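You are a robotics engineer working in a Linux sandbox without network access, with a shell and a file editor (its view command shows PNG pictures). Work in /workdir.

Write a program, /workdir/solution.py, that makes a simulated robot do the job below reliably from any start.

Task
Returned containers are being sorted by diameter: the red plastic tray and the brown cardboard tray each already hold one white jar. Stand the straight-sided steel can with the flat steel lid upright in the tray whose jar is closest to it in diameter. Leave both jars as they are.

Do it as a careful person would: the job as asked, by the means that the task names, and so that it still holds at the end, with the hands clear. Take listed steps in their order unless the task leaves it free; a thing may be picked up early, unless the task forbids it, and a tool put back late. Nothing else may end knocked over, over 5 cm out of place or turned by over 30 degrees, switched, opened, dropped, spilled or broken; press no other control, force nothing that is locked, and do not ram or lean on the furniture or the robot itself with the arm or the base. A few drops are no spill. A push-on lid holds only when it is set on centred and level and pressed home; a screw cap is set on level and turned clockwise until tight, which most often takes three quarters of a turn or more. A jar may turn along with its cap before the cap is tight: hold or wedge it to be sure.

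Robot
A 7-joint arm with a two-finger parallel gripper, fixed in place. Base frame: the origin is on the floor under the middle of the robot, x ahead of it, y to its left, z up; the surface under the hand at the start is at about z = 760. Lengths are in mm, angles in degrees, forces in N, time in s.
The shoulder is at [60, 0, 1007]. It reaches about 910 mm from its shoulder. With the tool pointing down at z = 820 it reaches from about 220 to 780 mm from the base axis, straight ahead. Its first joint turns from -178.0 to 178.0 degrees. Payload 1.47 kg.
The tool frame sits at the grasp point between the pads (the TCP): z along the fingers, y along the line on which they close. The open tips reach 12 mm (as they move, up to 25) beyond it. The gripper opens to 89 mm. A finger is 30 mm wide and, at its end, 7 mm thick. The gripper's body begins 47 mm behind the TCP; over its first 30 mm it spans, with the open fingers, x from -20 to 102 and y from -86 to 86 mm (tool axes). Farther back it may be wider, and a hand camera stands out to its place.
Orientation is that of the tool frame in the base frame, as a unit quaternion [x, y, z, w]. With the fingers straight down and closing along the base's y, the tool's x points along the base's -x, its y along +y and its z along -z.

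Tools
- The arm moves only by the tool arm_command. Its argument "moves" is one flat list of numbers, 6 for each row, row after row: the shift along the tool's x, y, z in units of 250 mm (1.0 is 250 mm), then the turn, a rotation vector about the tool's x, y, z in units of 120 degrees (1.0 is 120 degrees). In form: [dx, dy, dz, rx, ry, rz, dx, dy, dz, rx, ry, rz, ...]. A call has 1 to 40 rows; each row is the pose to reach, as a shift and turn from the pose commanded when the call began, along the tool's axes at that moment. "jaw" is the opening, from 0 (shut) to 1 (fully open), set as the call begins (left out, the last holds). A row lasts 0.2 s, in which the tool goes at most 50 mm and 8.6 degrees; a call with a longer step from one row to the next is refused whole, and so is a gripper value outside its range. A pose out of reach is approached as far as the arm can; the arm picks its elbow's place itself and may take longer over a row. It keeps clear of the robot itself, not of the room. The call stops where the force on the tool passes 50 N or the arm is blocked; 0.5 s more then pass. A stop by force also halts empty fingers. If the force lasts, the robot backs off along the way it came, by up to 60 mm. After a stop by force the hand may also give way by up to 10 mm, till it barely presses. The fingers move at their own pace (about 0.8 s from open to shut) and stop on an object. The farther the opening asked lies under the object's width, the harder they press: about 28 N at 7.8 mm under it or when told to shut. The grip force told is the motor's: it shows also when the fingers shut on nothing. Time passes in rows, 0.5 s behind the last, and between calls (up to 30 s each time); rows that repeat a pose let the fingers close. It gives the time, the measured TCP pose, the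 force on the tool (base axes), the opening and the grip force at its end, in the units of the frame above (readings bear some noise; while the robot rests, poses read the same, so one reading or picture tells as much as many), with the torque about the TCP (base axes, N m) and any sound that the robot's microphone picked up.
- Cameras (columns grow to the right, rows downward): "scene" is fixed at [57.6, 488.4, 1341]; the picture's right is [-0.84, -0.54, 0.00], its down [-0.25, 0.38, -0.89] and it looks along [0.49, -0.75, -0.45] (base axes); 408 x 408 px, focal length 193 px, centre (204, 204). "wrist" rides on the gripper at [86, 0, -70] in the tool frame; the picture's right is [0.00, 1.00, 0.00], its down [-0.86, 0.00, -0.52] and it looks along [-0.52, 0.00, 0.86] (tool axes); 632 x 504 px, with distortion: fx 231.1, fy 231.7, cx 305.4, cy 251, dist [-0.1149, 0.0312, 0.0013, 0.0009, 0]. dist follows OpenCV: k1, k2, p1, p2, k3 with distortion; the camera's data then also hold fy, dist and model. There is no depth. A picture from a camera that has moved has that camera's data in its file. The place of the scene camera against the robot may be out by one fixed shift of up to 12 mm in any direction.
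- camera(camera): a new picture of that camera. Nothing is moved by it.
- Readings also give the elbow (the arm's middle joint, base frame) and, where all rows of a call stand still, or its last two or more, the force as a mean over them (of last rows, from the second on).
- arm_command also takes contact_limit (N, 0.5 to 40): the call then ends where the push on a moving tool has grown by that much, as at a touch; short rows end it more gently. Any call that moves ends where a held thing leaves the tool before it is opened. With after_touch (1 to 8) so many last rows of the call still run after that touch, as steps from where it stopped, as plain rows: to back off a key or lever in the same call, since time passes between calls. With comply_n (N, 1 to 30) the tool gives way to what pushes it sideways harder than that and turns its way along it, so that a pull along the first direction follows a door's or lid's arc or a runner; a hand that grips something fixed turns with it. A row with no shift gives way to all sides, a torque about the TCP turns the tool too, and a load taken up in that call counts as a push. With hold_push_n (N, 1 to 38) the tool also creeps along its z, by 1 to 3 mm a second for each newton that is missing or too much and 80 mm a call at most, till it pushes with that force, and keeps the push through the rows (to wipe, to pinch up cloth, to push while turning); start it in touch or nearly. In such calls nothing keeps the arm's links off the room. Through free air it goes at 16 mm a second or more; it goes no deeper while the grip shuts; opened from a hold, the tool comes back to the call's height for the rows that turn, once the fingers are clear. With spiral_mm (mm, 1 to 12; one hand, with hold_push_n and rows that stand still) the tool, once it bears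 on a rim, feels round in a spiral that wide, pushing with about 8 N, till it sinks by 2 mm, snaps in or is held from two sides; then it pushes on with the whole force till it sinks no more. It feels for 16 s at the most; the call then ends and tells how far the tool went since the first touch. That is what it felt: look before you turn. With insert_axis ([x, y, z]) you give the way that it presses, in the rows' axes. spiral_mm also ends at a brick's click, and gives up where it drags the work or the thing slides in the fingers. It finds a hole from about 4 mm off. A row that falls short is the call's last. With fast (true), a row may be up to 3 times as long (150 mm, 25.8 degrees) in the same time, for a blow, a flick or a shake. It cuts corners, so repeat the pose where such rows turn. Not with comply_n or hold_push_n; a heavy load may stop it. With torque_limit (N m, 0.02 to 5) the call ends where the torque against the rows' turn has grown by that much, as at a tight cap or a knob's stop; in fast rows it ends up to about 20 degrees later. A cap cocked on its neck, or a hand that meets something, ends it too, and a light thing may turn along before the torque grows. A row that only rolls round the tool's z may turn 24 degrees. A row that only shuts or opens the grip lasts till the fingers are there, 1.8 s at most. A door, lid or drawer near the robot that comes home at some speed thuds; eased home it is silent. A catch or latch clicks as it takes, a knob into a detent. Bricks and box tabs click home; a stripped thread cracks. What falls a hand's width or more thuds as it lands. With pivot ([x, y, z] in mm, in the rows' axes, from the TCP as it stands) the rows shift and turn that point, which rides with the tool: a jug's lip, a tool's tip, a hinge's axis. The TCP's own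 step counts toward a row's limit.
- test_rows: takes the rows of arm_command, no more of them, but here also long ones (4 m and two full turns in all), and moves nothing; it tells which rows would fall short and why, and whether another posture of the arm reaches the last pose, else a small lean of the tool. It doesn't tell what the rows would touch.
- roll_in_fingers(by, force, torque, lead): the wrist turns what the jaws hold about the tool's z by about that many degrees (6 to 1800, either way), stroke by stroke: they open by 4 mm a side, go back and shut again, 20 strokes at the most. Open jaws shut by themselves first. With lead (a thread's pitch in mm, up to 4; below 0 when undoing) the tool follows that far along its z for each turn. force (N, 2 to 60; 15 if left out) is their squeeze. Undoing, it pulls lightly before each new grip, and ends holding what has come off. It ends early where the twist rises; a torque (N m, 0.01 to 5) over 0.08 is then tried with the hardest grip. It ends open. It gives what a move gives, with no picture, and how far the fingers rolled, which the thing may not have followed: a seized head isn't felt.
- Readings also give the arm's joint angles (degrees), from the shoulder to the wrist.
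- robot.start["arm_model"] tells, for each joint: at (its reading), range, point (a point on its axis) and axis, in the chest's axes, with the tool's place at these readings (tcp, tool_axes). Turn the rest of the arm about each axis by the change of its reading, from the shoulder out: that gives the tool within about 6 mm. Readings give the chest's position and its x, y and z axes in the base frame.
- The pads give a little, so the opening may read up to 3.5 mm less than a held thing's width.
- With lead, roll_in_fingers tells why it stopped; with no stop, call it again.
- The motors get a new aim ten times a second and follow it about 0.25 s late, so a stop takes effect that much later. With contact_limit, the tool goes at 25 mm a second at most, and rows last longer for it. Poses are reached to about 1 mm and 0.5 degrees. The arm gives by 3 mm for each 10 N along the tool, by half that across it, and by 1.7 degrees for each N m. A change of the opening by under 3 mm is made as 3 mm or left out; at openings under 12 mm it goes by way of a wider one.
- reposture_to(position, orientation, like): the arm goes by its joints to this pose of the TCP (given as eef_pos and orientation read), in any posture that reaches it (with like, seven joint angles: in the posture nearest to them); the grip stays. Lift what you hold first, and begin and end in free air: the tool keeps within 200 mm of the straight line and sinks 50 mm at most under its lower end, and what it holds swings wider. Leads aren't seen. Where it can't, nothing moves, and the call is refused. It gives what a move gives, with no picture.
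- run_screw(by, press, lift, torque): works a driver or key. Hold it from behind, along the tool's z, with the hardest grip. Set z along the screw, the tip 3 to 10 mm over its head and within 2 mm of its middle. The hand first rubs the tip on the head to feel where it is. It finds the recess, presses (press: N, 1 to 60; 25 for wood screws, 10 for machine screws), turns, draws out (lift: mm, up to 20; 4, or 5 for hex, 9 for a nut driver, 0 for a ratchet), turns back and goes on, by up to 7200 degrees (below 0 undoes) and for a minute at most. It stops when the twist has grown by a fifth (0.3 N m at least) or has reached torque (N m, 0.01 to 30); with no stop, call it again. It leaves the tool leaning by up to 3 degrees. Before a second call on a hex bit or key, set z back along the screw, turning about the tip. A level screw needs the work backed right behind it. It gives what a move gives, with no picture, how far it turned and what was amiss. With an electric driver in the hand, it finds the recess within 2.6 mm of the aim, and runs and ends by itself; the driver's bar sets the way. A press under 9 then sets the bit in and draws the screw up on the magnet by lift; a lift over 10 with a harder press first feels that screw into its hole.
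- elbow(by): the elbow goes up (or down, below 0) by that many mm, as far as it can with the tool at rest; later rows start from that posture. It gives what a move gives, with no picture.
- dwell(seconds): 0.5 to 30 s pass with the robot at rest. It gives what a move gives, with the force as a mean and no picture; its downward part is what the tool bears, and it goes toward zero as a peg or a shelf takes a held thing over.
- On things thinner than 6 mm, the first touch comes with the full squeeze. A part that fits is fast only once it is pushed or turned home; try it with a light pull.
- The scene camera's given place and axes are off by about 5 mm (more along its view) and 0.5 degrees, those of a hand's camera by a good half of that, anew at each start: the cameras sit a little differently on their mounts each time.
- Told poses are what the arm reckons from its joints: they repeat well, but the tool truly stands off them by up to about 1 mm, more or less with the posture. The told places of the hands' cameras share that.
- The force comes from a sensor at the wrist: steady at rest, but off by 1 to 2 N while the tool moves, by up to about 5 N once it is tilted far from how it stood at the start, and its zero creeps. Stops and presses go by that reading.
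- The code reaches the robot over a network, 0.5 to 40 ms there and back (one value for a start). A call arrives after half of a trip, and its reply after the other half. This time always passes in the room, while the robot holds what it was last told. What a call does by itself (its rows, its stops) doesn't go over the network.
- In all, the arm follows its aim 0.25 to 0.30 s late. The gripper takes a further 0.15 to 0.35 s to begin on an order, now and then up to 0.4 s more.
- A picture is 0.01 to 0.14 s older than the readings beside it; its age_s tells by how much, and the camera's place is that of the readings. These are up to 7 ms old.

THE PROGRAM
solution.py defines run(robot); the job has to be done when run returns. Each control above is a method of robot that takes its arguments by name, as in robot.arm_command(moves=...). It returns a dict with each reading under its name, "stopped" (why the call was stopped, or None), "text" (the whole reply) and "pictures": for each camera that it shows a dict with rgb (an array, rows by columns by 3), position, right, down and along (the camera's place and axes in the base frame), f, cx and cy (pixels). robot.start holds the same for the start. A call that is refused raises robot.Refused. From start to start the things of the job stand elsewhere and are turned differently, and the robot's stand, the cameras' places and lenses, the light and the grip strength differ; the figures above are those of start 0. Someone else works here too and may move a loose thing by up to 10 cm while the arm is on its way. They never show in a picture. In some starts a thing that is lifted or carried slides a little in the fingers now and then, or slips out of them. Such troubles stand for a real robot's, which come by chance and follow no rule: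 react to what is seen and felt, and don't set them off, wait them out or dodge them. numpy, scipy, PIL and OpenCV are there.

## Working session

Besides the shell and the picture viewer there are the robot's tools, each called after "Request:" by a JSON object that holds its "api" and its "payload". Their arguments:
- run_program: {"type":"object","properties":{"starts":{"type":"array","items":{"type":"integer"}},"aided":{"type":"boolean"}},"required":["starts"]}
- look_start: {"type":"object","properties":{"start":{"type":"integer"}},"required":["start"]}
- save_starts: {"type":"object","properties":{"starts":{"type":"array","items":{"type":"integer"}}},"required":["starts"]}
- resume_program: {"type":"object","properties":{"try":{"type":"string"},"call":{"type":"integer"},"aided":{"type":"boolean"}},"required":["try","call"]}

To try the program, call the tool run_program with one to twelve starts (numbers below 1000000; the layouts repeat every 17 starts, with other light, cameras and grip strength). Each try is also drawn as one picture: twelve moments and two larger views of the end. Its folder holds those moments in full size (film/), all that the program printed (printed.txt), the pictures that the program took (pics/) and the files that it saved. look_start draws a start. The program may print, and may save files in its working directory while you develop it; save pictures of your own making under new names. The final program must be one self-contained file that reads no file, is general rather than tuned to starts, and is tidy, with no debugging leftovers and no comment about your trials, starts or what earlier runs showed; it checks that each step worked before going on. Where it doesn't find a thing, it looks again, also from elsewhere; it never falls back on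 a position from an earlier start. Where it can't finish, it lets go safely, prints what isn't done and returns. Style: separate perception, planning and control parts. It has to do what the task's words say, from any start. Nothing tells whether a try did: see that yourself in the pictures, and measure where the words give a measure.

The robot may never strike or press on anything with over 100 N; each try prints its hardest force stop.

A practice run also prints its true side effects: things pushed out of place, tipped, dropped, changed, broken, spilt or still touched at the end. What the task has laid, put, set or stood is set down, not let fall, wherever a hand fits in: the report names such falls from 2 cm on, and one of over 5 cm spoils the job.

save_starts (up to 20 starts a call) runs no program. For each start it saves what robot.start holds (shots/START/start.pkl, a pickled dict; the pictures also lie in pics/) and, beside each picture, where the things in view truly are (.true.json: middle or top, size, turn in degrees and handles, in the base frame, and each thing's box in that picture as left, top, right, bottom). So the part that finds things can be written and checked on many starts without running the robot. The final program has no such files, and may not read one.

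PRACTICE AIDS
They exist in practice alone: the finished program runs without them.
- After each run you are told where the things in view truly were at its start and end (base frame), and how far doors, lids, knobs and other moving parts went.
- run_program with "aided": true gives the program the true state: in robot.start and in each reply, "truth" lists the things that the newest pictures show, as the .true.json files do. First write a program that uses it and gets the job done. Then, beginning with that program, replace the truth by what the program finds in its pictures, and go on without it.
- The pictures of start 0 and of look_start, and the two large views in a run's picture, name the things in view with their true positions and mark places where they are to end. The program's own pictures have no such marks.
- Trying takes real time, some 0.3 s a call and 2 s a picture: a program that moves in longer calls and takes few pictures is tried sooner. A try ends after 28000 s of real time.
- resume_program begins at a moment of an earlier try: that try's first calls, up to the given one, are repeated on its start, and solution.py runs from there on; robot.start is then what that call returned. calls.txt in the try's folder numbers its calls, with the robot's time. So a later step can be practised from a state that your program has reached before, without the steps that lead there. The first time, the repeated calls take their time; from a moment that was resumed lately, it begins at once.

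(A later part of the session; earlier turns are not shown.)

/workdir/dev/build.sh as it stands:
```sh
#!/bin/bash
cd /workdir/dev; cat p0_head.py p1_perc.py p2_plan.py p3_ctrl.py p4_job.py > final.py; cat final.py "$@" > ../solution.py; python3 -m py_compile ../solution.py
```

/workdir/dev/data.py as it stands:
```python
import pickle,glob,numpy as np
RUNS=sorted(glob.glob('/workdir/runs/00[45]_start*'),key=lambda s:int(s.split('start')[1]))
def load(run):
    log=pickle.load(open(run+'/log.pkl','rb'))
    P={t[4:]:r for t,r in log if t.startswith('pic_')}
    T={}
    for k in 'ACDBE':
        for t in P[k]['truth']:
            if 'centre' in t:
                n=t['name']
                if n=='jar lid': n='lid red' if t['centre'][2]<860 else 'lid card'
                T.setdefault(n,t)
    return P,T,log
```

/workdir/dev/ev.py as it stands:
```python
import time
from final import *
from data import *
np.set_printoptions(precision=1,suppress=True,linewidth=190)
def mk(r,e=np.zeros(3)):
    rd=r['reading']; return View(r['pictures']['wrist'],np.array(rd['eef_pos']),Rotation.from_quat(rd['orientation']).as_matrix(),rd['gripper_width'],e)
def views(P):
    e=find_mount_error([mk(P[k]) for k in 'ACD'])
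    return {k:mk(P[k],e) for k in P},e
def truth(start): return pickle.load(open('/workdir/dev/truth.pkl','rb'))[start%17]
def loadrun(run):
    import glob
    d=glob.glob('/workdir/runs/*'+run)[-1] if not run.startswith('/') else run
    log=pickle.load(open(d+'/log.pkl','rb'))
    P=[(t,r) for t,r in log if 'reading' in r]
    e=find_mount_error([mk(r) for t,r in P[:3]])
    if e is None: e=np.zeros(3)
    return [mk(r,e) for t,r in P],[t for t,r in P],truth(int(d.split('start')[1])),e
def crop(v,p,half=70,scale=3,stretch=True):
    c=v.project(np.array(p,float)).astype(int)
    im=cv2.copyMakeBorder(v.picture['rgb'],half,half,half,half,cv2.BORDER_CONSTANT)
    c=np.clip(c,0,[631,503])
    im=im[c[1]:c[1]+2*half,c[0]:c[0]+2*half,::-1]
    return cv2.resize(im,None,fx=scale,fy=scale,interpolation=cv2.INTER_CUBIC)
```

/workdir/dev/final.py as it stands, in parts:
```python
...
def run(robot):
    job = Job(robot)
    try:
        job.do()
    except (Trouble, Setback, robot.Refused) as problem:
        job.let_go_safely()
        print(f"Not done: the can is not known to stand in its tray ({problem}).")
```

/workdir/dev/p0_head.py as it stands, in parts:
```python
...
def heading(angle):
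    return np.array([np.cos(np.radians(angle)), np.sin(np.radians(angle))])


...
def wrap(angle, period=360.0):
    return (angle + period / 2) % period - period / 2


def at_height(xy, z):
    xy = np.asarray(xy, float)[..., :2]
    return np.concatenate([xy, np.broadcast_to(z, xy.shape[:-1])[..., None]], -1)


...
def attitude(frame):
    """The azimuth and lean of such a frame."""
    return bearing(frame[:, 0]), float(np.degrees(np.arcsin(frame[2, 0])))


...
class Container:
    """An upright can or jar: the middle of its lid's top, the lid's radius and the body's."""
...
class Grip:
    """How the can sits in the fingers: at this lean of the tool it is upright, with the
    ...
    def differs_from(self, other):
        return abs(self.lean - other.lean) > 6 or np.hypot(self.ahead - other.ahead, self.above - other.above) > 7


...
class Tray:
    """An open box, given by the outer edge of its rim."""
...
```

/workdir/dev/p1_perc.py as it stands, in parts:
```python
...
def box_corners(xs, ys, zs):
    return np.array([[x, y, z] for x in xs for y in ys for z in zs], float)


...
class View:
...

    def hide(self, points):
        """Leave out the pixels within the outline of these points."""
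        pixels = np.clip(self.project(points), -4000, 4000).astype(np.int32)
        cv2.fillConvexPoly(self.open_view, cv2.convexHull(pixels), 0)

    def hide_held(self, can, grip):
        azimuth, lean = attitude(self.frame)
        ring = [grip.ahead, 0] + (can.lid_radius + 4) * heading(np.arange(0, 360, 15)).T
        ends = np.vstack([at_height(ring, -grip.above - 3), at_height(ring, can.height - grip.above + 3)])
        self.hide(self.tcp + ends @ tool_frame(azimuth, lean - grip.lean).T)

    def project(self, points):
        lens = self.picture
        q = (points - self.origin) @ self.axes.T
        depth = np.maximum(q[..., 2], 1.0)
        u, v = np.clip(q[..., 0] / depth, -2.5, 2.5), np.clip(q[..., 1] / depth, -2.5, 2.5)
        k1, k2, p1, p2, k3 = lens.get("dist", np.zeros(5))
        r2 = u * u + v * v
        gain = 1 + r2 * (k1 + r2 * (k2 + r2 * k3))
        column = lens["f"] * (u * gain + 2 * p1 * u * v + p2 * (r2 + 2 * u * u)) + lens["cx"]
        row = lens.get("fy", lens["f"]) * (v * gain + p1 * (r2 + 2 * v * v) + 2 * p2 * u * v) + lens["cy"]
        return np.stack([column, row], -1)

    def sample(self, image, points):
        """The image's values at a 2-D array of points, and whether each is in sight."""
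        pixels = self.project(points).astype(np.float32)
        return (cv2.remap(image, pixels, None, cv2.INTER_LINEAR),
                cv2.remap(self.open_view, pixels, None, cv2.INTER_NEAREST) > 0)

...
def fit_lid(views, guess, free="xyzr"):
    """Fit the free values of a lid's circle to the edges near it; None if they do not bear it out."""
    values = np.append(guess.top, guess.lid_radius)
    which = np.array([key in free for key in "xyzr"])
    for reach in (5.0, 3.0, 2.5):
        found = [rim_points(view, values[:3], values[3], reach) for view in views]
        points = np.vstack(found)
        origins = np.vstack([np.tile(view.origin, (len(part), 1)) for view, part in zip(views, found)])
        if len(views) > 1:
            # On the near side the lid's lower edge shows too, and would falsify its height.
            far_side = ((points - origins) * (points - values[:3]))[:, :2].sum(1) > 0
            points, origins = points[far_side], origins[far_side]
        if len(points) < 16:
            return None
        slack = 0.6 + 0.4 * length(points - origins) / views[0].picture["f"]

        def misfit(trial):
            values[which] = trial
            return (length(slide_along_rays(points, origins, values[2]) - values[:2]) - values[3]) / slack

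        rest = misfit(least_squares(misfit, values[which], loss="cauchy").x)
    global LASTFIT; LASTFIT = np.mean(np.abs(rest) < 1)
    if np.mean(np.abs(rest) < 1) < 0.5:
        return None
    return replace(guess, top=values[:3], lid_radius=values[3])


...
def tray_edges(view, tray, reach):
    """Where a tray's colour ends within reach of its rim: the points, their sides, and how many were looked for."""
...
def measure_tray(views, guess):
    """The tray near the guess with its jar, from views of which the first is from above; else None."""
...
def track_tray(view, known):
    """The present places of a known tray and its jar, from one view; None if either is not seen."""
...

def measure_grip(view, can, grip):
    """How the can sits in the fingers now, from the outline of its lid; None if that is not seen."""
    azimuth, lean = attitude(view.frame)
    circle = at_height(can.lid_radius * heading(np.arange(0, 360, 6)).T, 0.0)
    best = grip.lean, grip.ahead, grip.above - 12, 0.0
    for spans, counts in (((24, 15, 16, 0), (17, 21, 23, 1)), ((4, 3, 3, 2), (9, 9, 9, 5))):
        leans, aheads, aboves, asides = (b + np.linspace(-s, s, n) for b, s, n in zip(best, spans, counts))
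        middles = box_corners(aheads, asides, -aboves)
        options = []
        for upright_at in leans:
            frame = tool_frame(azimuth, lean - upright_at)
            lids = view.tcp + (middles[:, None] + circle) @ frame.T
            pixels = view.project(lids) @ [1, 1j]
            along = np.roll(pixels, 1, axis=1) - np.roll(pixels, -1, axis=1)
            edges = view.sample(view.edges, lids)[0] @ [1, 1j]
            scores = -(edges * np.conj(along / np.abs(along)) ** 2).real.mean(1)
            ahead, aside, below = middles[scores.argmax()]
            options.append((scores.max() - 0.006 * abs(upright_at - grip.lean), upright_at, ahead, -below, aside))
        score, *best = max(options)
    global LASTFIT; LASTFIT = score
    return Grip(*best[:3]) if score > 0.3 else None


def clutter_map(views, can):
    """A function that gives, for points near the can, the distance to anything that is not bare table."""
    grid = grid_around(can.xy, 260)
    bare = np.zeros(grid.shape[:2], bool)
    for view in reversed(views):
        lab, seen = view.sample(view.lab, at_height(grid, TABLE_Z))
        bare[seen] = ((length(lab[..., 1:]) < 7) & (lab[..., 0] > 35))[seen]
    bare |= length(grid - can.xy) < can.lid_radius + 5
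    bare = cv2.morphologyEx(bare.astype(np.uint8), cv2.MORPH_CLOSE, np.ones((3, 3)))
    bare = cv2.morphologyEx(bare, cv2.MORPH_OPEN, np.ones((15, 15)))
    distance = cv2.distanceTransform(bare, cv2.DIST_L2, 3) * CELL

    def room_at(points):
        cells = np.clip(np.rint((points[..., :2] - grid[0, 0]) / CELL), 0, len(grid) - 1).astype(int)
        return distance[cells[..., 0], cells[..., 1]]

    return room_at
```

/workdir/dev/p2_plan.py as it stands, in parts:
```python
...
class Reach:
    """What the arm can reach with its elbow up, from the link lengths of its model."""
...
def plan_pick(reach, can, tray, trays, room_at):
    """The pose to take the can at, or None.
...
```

View /workdir/tmp/sheet.png

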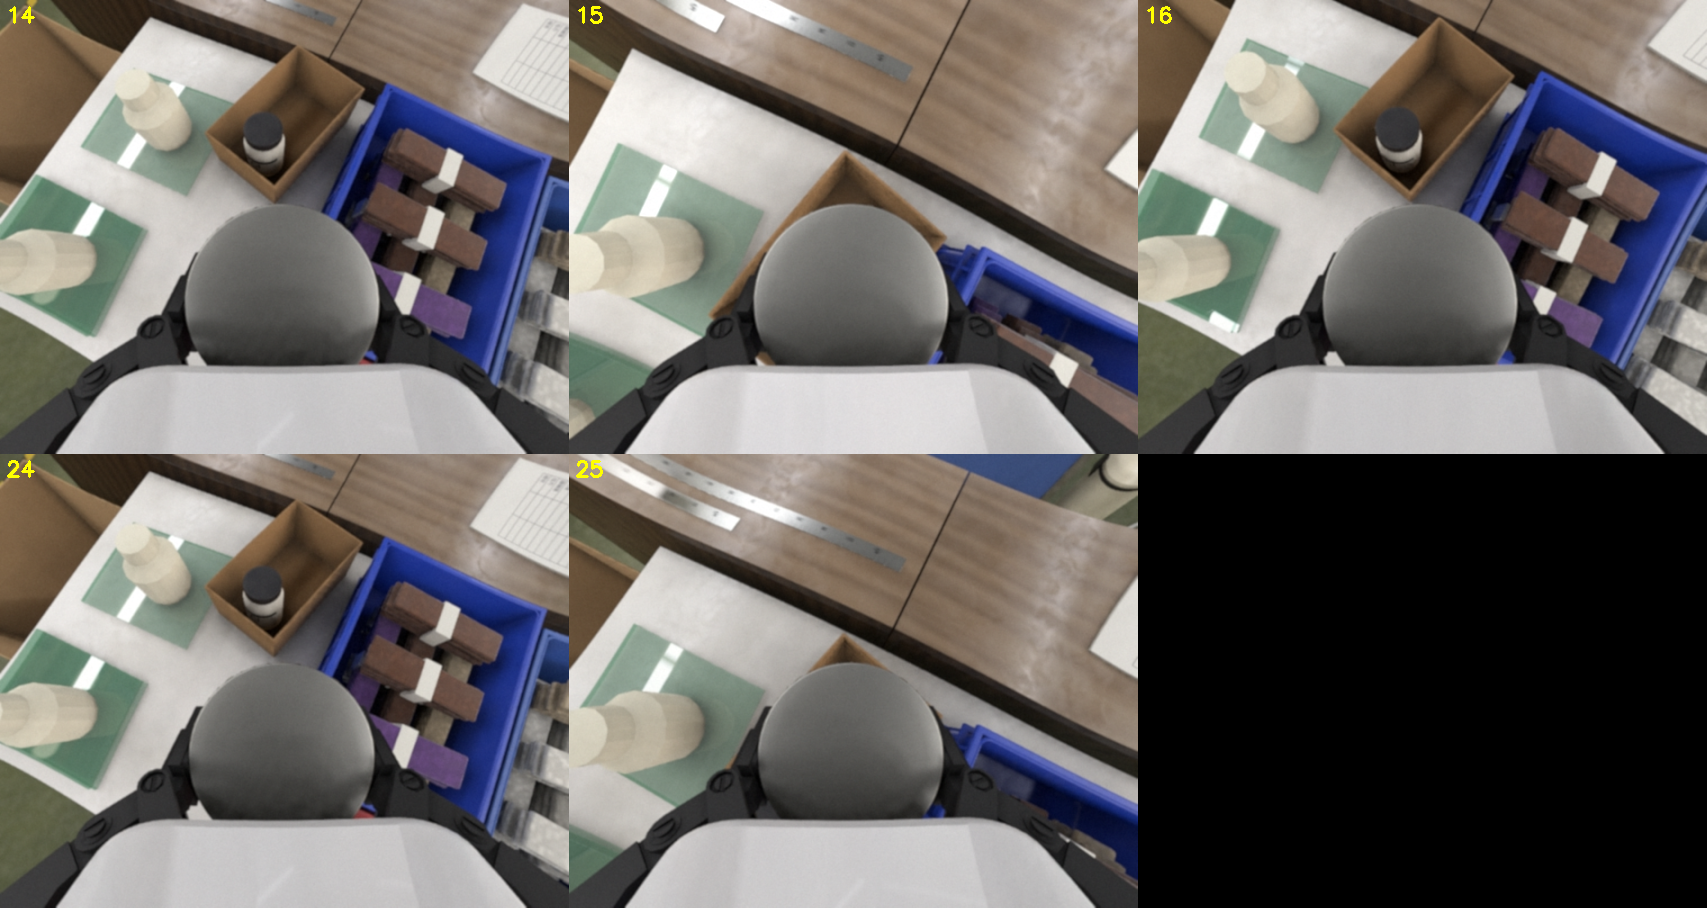

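```bash
cd /workdir/dev && python3 - <<'E'
s=open('p1_perc.py').read()
a=s.index('def measure_grip('); b=s.index('def clutter_map(')
s=s[:a]+'''def measure_grip(view, can, grip):
    """How the can sits in the fingers now, from the outline of its lid; None if that is not seen."""
    shifts = box_corners(grip.ahead + np.arange(-15, 16), (-1.5, 0, 1.5), np.arange(-28, 5) + grip.above)
    circle = at_height(can.lid_radius * heading(np.arange(0, 360, 6)).T, 0.0)
    lids = view.from_level(shifts[:, None] + circle)
    pixels = view.project(lids) @ [1, 1j]
    along = np.roll(pixels, 1, axis=1) - np.roll(pixels, -1, axis=1)
    edges = view.sample(view.edges, lids)[0] @ [1, 1j]
    scores = -(edges * np.conj(along / np.abs(along)) ** 2).real.mean(1)
    ahead, _, above = shifts[scores.argmax()]
    global LASTFIT; LASTFIT = scores.max()
    return replace(grip, ahead=ahead, above=above) if scores.max() > 0.3 else None


'''+s[b:]
a=s.index('    def hide_held('); b=s.index('    def project(')
s=s[:a]+'''    def hide_held(self, can, grip):
        ring = [grip.ahead, 0] + (can.lid_radius + 4) * heading(np.arange(0, 360, 15)).T
        self.hide(self.from_level(np.vstack([at_height(ring, grip.above + 3),
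                                             at_height(ring, grip.above - can.height - 3)])))

'''+s[b:]
s=s.replace('''    def hide(self, points):''','''    def from_level(self, points):
        """Points given as ahead of the TCP, to its left and above it."""
        return self.tcp + points @ Rotation.from_euler("z", attitude(self.frame)[0], degrees=True).as_matrix().T

    def hide(self, points):''')
s=s.replace('''    if np.mean(np.abs(rest) < 1) < 0.5:
        return None
''','''    if np.mean(np.abs(rest) < 1.5) < 0.5:
        return None
''')
open('p1_perc.py','w').write(s)
s=open('p0_head.py').read()
s=s.replace("return abs(self.lean - other.lean) > 6 or np.hypot(self.ahead - other.ahead, self.above - other.above) > 7","return np.hypot(self.ahead - other.ahead, self.above - other.above) > 7")
open('p0_head.py','w').write(s)
E
./build.sh devlog.py; cat > t8.py <<'E'
from ev import *
import final,glob,sys
from multiprocessing import Pool
def one(run):
    V,tags,T,e=loadrun(run); out=f"{run.split('start')[1]:>6}"
    log=pickle.load(open(run+'/log.pkl','rb'))
    g=np.array([r for t,r in log if t.startswith('set_jaw<pick')][0]['eef_pos'])
    c=np.array(T['pot lid']['centre'])+[0,0,7]; tc=np.array(T['card tray']['centre']); jc=np.array(T['lid card']['centre'])
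    i=[i for i,t in enumerate(tags) if 'look_round<find_tray' in t][-3]
    tray=measure_tray([V[i+1],V[i],V[i+2]],Tray('cardboard tray',tc[:2],0,np.ones(2),840))
    out+=f" {i} m {tray.xy-tc[:2]} z {tray.rim_z:.0f} {tray.jar.top[2]:.0f}"
    can=Container(c,39.3,36,113)
    a,b=[i for i,t in enumerate(tags) if 'look_past' in t][:2]
    for k in (a,b):
        grip=Grip(attitude(V[k].frame)[1],0,c[2]-g[2]); m=measure_grip(V[k],can,grip); V[k].hide_held(can,grip)
        if k==a: out+=f" lean {grip.lean:.0f} grip {m.ahead:.0f} {m.above-grip.above:.0f} {final.LASTFIT:.2f}"
    t2=track_tray(V[a],tray)
    out+=f" | tr {t2.xy-tc[:2]} yaw {wrap(t2.yaw-T['card tray']['yaw'],90):.1f} jar {t2.jar.xy-jc[:2]}"
    p,_,n=tray_edges(V[b],t2,7); p2,_,n2=tray_edges(V[b],t2,14); out+=f" rim {len(p)}/{n} {len(p2)}/{n2}"
    k=[i for i,t in enumerate(tags) if 'check_result' in t][-2]
    t3=track_tray(V[k],t2); out+=f" | end {None if t3 is None else t3.xy-tc[:2]}"
    return out
if __name__=='__main__':
    for o in Pool(2).map(one,sorted(glob.glob('/workdir/runs/'+sys.argv[1]+'_start*'))): print(o)
E
python3 t8.py '00[89]'
```

```text
   201 6 m [ 1.6 -0.5] z 860 882 lean 10 grip 1 1 0.67 | tr [2.4 0.2] yaw -0.0 jar [1.2 0.3] rim 53/53 51/51 | end [ 1.4 -0.1]
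   202 6 m [2.2 1.2] z 857 883 lean 0 grip -1 1 0.64 | tr [2.1 1.5] yaw -0.4 jar [2.  1.9] rim 34/34 32/32 | end [2.8 1.4]
   203 6 m [ 1.1 -0.2] z 861 882 lean -0 grip 1 1 0.65 | tr [1.1 0.3] yaw 0.0 jar [1.7 0.1] rim 36/36 33/33 | end [ 0.8 -0.7]
   204 6 m [-0.6 -0.3] z 862 882 lean -0 grip -1 2 0.69 | tr [ 2.3 -1.7] yaw 0.2 jar [ 1.1 -2. ] rim 34/34 32/32 | end [-0.6 -0.2]
   205 6 m [0.7 0.6] z 862 883 lean 10 grip 0 2 0.68 | tr [1.6 0.6] yaw 0.1 jar [0.1 0.8] rim 53/53 51/51 | end [-0.   1.5]
   206 6 m [-0.2  0.4] z 861 882 lean -0 grip 2 2 0.68 | tr [1.9 1.1] yaw 0.3 jar [0.7 1.5] rim 34/34 33/33 | end [-0.5  0.4]
   207 6 m [0.  0.3] z 860 882 lean 40 grip 1 1 0.50 | tr [7.3 0.1] yaw 0.9 jar [-5.9 -3.2] rim 9/9 5/5 | end [ 0.7 -0. ]
   208 6 m [-0.2  0.5] z 857 882 lean -0 grip -1 1 0.66 | tr [ 1.  -0.1] yaw -0.1 jar [ 0.7 -0.5] rim 36/36 32/32 | end [-0.1  0. ]
   209 6 m [0.  0.4] z 856 880 lean -0 grip 0 1 0.70 | tr [-0.   0.6] yaw -0.3 jar [ 0.2 -0. ] rim 35/35 33/33 | end [-0.1  0.7]
   210 6 m [-1.1  0.8] z 859 882 lean 5 grip -1 2 0.62 | tr [0.3 1. ] yaw 0.1 jar [-0.2  0.2] rim 49/49 44/44 | end [-1.1  0.5]
   211 6 m [ 1.2 -0.7] z 859 882 lean -0 grip -1 2 0.61 | tr [ 1.2 -0.5] yaw 0.1 jar [ 2.5 -0.2] rim 33/33 31/31 | end [ 0.2 -0.3]
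   212 6 m [0.6 0.9] z 860 883 lean -0 grip 0 1 0.66 | tr [2.2 0.7] yaw -0.5 jar [0.6 0.4] rim 35/35 31/31 | end [-0.2  0.7]
  1013 6 m [ 1.3 -0.1] z 860 883 lean 5 grip 0 1 0.72 | tr [ 1.4 -0.2] yaw 0.1 jar [0.9 0. ] rim 51/51 34/34 | end [ 0.4 -0.7]
130555 6 m [-1.7  0. ] z 861 881 lean 50 grip 1 0 0.61 | tr [-4.1 -1.1] yaw 1.1 jar [-3.1  0.7] rim 0/0 0/0 | end [-1.8  0.5]
 20777 6 m [0.3 0.6] z 861 883 lean 35 grip 0 0 0.50 | tr [ 4.3 -1.4] yaw 0.2 jar [-6.6 -1.1] rim 26/26 26/26 | end [0.4 0.3]
271828 6 m [ 1.7 -0.1] z 853 879 lean 0 grip -1 1 0.66 | tr [ 1.7 -0.3] yaw -0.2 jar [2.6 0.9] rim 34/34 32/32 | end [3. 0.]
314159 6 m [ 1.2 -0.3] z 860 882 lean 0 grip 0 0 0.66 | tr [1.2 0.5] yaw -0.2 jar [1.8 0.3] rim 35/35 33/33 | end [-0.3  0.9]
 48123 6 m [0.4 0.4] z 858 881 lean 20 grip 0 0 0.52 | tr [ 0.5 -0.6] yaw -0.2 jar [ 0.6 -0.7] rim 34/34 33/33 | end [-0.4  0.2]
500013 6 m [ 1.8 -1.6] z 855 879 lean 5 grip 1 1 0.55 | tr [ 3.5 -1.5] yaw -0.0 jar [ 2.7 -1.9] rim 42/42 42/42 | end [ 1.8 -1.8]
  5234 6 m [ 1.3 -0.9] z 855 880 lean -0 grip 1 1 0.70 | tr [ 1.4 -1.6] yaw -0.6 jar [ 1.9 -1.1] rim 35/35 33/33 | end [ 2.3 -0.9]
654321 6 m [0.4 0.5] z 860 882 lean -0 grip 1 1 0.57 | tr [1.9 0.7] yaw -0.2 jar [0.7 0.9] rim 33/33 32/32 | end [0.2 0.6]
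 77001 6 m [-0.3  1.8] z 861 884 lean -0 grip -2 1 0.68 | tr [1.5 2.8] yaw -0.4 jar [1.4 2.5] rim 34/34 33/33 | end [-1.   1.4]
808080 6 m [-0.2  1.7] z 861 882 lean -0 grip 0 1 0.64 | tr [-0.2  1.4] yaw -0.0 jar [0.3 1.1] rim 34/34 31/31 | end [-0.8  0.6]
999331 6 m [1.3 0.9] z 860 882 lean 40 grip 1 1 0.40 | tr [ 8.8 -1. ] yaw 0.1 jar [-5.  -2.7] rim 9/29 27/27 | end [1.5 0.5]
```

```bash
cd /workdir/dev && python3 - <<'E'
import pickle,glob,numpy as np
for d in sorted(glob.glob('/workdir/runs/00[89]_start*')):
    log=[(t,r) for t,r in pickle.load(open(d+'/log.pkl','rb')) if 'elbow' in r]
    E=np.array([r['elbow'] for t,r in log]); J=np.array([r['joint angles'] for t,r in log])
    k=E[:,2].argmin()
    print(d.split('start')[1],'min elbow',E[k],log[k][0][:30],'mast',np.linalg.norm(E[:,:2]-[-100,165],axis=1).min().round(),'elbow calls',sum('keep_elbow' in t for t,r in log),'repost',sum('reposture' in t for t,r in log), 'maxF',max(np.abs(r['ft_force']).max() for t,r in log))
E
cat > t9.py <<'E'
from ev import *
from multiprocessing import Pool
R=Reach(pickle.load(open('../shots/0/start.pkl','rb')))
def one(i):
    T=truth(i); c=lambda n:np.array(T[n]['centre'][:2]); out=f'{i} '
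    red=Tray('r',c('reject tray'),T['reject tray']['yaw'],np.array([121,129.]),820,Container(np.r_[c('trim jar'),861],39,45))
    for d in [(0,0),(100,0),(-100,0),(0,100),(0,-60),(60,0)]:
        tray=Tray('c',c('card tray')+d,T['card tray']['yaw'],np.array([79,129.]),860,Container(np.r_[c('reagent jar')+d,881],32,36))
        can=Container(np.r_[c('spare wash pot'),873],39.5,36,113)
        g=plan_pick(R,can,tray,[tray,red],lambda p:np.full(len(p),99)); out+=f' T{d}:{None if g is None else g.lean}'
    tray=Tray('c',c('card tray'),T['card tray']['yaw'],np.array([79,129.]),860,Container(np.r_[c('reagent jar'),881],32,36))
    for xy in [(235,0),(235,100),(240,200),(250,-60),(260,30)]:
        can=Container(np.r_[xy,873.],39.5,36,113)
        g=plan_pick(R,can,tray,[tray,red],lambda p:np.full(len(p),99)); out+=f' C{xy}:{None if g is None else (g.lean,round(g.azimuth))}'
    return out
if __name__=='__main__':
    for o in Pool(2).map(one,[0,1,3,9,10,12,13]): print(o)
E
time python3 t9.py
```

```text
201 min elbow [-232.9  -53.9 1004.7] move<travel<look_from<look_rou mast 96.0 elbow calls 1 repost 2 maxF 3.3
202 min elbow [  87.2 -219.8 1204.9] move<travel<look_from<look_rou mast 113.0 elbow calls 0 repost 1 maxF 3.5
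203 min elbow [ 299.  -107.1 1148.9] move<lower_until_touch<set_dow mast 112.0 elbow calls 0 repost 2 maxF 3.3
204 min elbow [ 311.   -65.  1153.9] move<lower_until_touch<set_dow mast 94.0 elbow calls 0 repost 2 maxF 3.2
205 min elbow [ 298.    46.1 1179. ] move<lower_until_touch<set_dow mast 114.0 elbow calls 1 repost 2 maxF 3.3
206 min elbow [ 287.    55.  1191.2] move<lower_until_touch<set_dow mast 96.0 elbow calls 1 repost 2 maxF 3.6
207 min elbow [ 334.9   69.1 1096.9] move<lower_until_touch<set_dow mast 112.0 elbow calls 1 repost 1 maxF 3.5
208 min elbow [ -34.9 -199.1 1206.9] move<travel<look_from<look_rou mast 98.0 elbow calls 0 repost 1 maxF 3.6
209 min elbow [ 254.  143. 1181.] move<lower_until_touch<set_dow mast 98.0 elbow calls 0 repost 2 maxF 3.2
210 min elbow [ 293.   121.1 1146.9] move<lower_until_touch<set_dow mast 114.0 elbow calls 1 repost 2 maxF 3.2
211 min elbow [ 291.9  101.  1164.1] move<lower_until_touch<set_dow mast 100.0 elbow calls 1 repost 2 maxF 3.4
212 min elbow [ 166.1 -231.8 1161.1] move<travel<look_from<look_rou mast 112.0 elbow calls 1 repost 1 maxF 3.0
1013 min elbow [-39.1 278.  965.9] move<travel<look_from<look_rou mast 113.0 elbow calls 4 repost 2 maxF 3.0
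130555 min elbow [ 346.1   55.7 1067.9] set_jaw<open_jaw<release<set_d mast 111.0 elbow calls 4 repost 2 maxF 2.7
20777 min elbow [ 330.9   44.  1121.1] move<lower_until_touch<set_dow mast 113.0 elbow calls 1 repost 1 maxF 4.0
271828 min elbow [  87.  -220.1 1205.9] move<travel<look_from<look_rou mast 113.0 elbow calls 0 repost 1 maxF 3.4
314159 min elbow [ 296.9 -108.1 1151.1] move<lower_until_touch<set_dow mast 113.0 elbow calls 0 repost 1 maxF 3.3
48123 min elbow [ 159.9 -257.  1117.8] move<travel<look_from<look_rou mast 104.0 elbow calls 1 repost 2 maxF 4.0
500013 min elbow [ 301.   110.9 1141. ] move<lower_until_touch<set_dow mast 115.0 elbow calls 0 repost 2 maxF 3.4
5234 min elbow [-170.9  -79.  1177. ] move<travel<look_from<find_tra mast 104.0 elbow calls 2 repost 1 maxF 3.1
654321 min elbow [ 170.8 -233.  1156.2] move<travel<look_from<look_rou mast 113.0 elbow calls 1 repost 1 maxF 3.5
77001 min elbow [ 168.  -231.1 1160. ] move<travel<look_from<look_rou mast 112.0 elbow calls 1 repost 1 maxF 3.2
808080 min elbow [ 293.    58.9 1183.1] move<lower_until_touch<set_dow mast 100.0 elbow calls 1 repost 2 maxF 3.0
999331 min elbow [ 341.9   32.7 1096.1] move<carry_to<set_down_in<deli mast 96.0 elbow calls 2 repost 1 maxF 3.5
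0  T(0, 0):0 T(100, 0):20 T(-100, 0):0 T(0, 100):5 T(0, -60):0 T(60, 0):10 C(235, 0):(15, -110) C(235, 100):(0, 30) C(240, 200):(0, 48) C(250, -60):(10, -108) C(260, 30):(0, 9)
1  T(0, 0):5 T(100, 0):30 T(-100, 0):0 T(0, 100):10 T(0, -60):5 T(60, 0):20 C(235, 0):(15, -110) C(235, 100):(15, -90) C(240, 200):(5, 48) C(250, -60):(15, -128) C(260, 30):(15, -111)
3  T(0, 0):35 T(100, 0):None T(-100, 0):15 T(0, 100):45 T(0, -60):40 T(60, 0):None C(235, 0):None C(235, 100):(35, -60) C(240, 200):(35, -52) C(250, -60):(35, -108) C(260, 30):(35, -81)
9  T(0, 0):5 T(100, 0):30 T(-100, 0):0 T(0, 100):10 T(0, -60):5 T(60, 0):20 C(235, 0):(15, -110) C(235, 100):(15, -90) C(240, 200):(5, 48) C(250, -60):(10, -108) C(260, 30):(15, -111)
10  T(0, 0):5 T(100, 0):25 T(-100, 0):0 T(0, 100):10 T(0, -60):5 T(60, 0):15 C(235, 0):(15, -110) C(235, 100):(15, -90) C(240, 200):(5, 48) C(250, -60):(15, -128) C(260, 30):(15, -111)
12  T(0, 0):40 T(100, 0):None T(-100, 0):20 T(0, 100):None T(0, -60):40 T(60, 0):None C(235, 0):None C(235, 100):(40, -50) C(240, 200):(40, 138) C(250, -60):(40, -98) C(260, 30):(40, -71)
13  T(0, 0):20 T(100, 0):40 T(-100, 0):0 T(0, 100):25 T(0, -60):20 T(60, 0):35 C(235, 0):(20, -100) C(235, 100):(20, -80) C(240, 200):(20, 138) C(250, -60):(20, -128) C(260, 30):(20, -101)
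real	0m31.420s
user	0m53.168s
sys	0m0.088s
```

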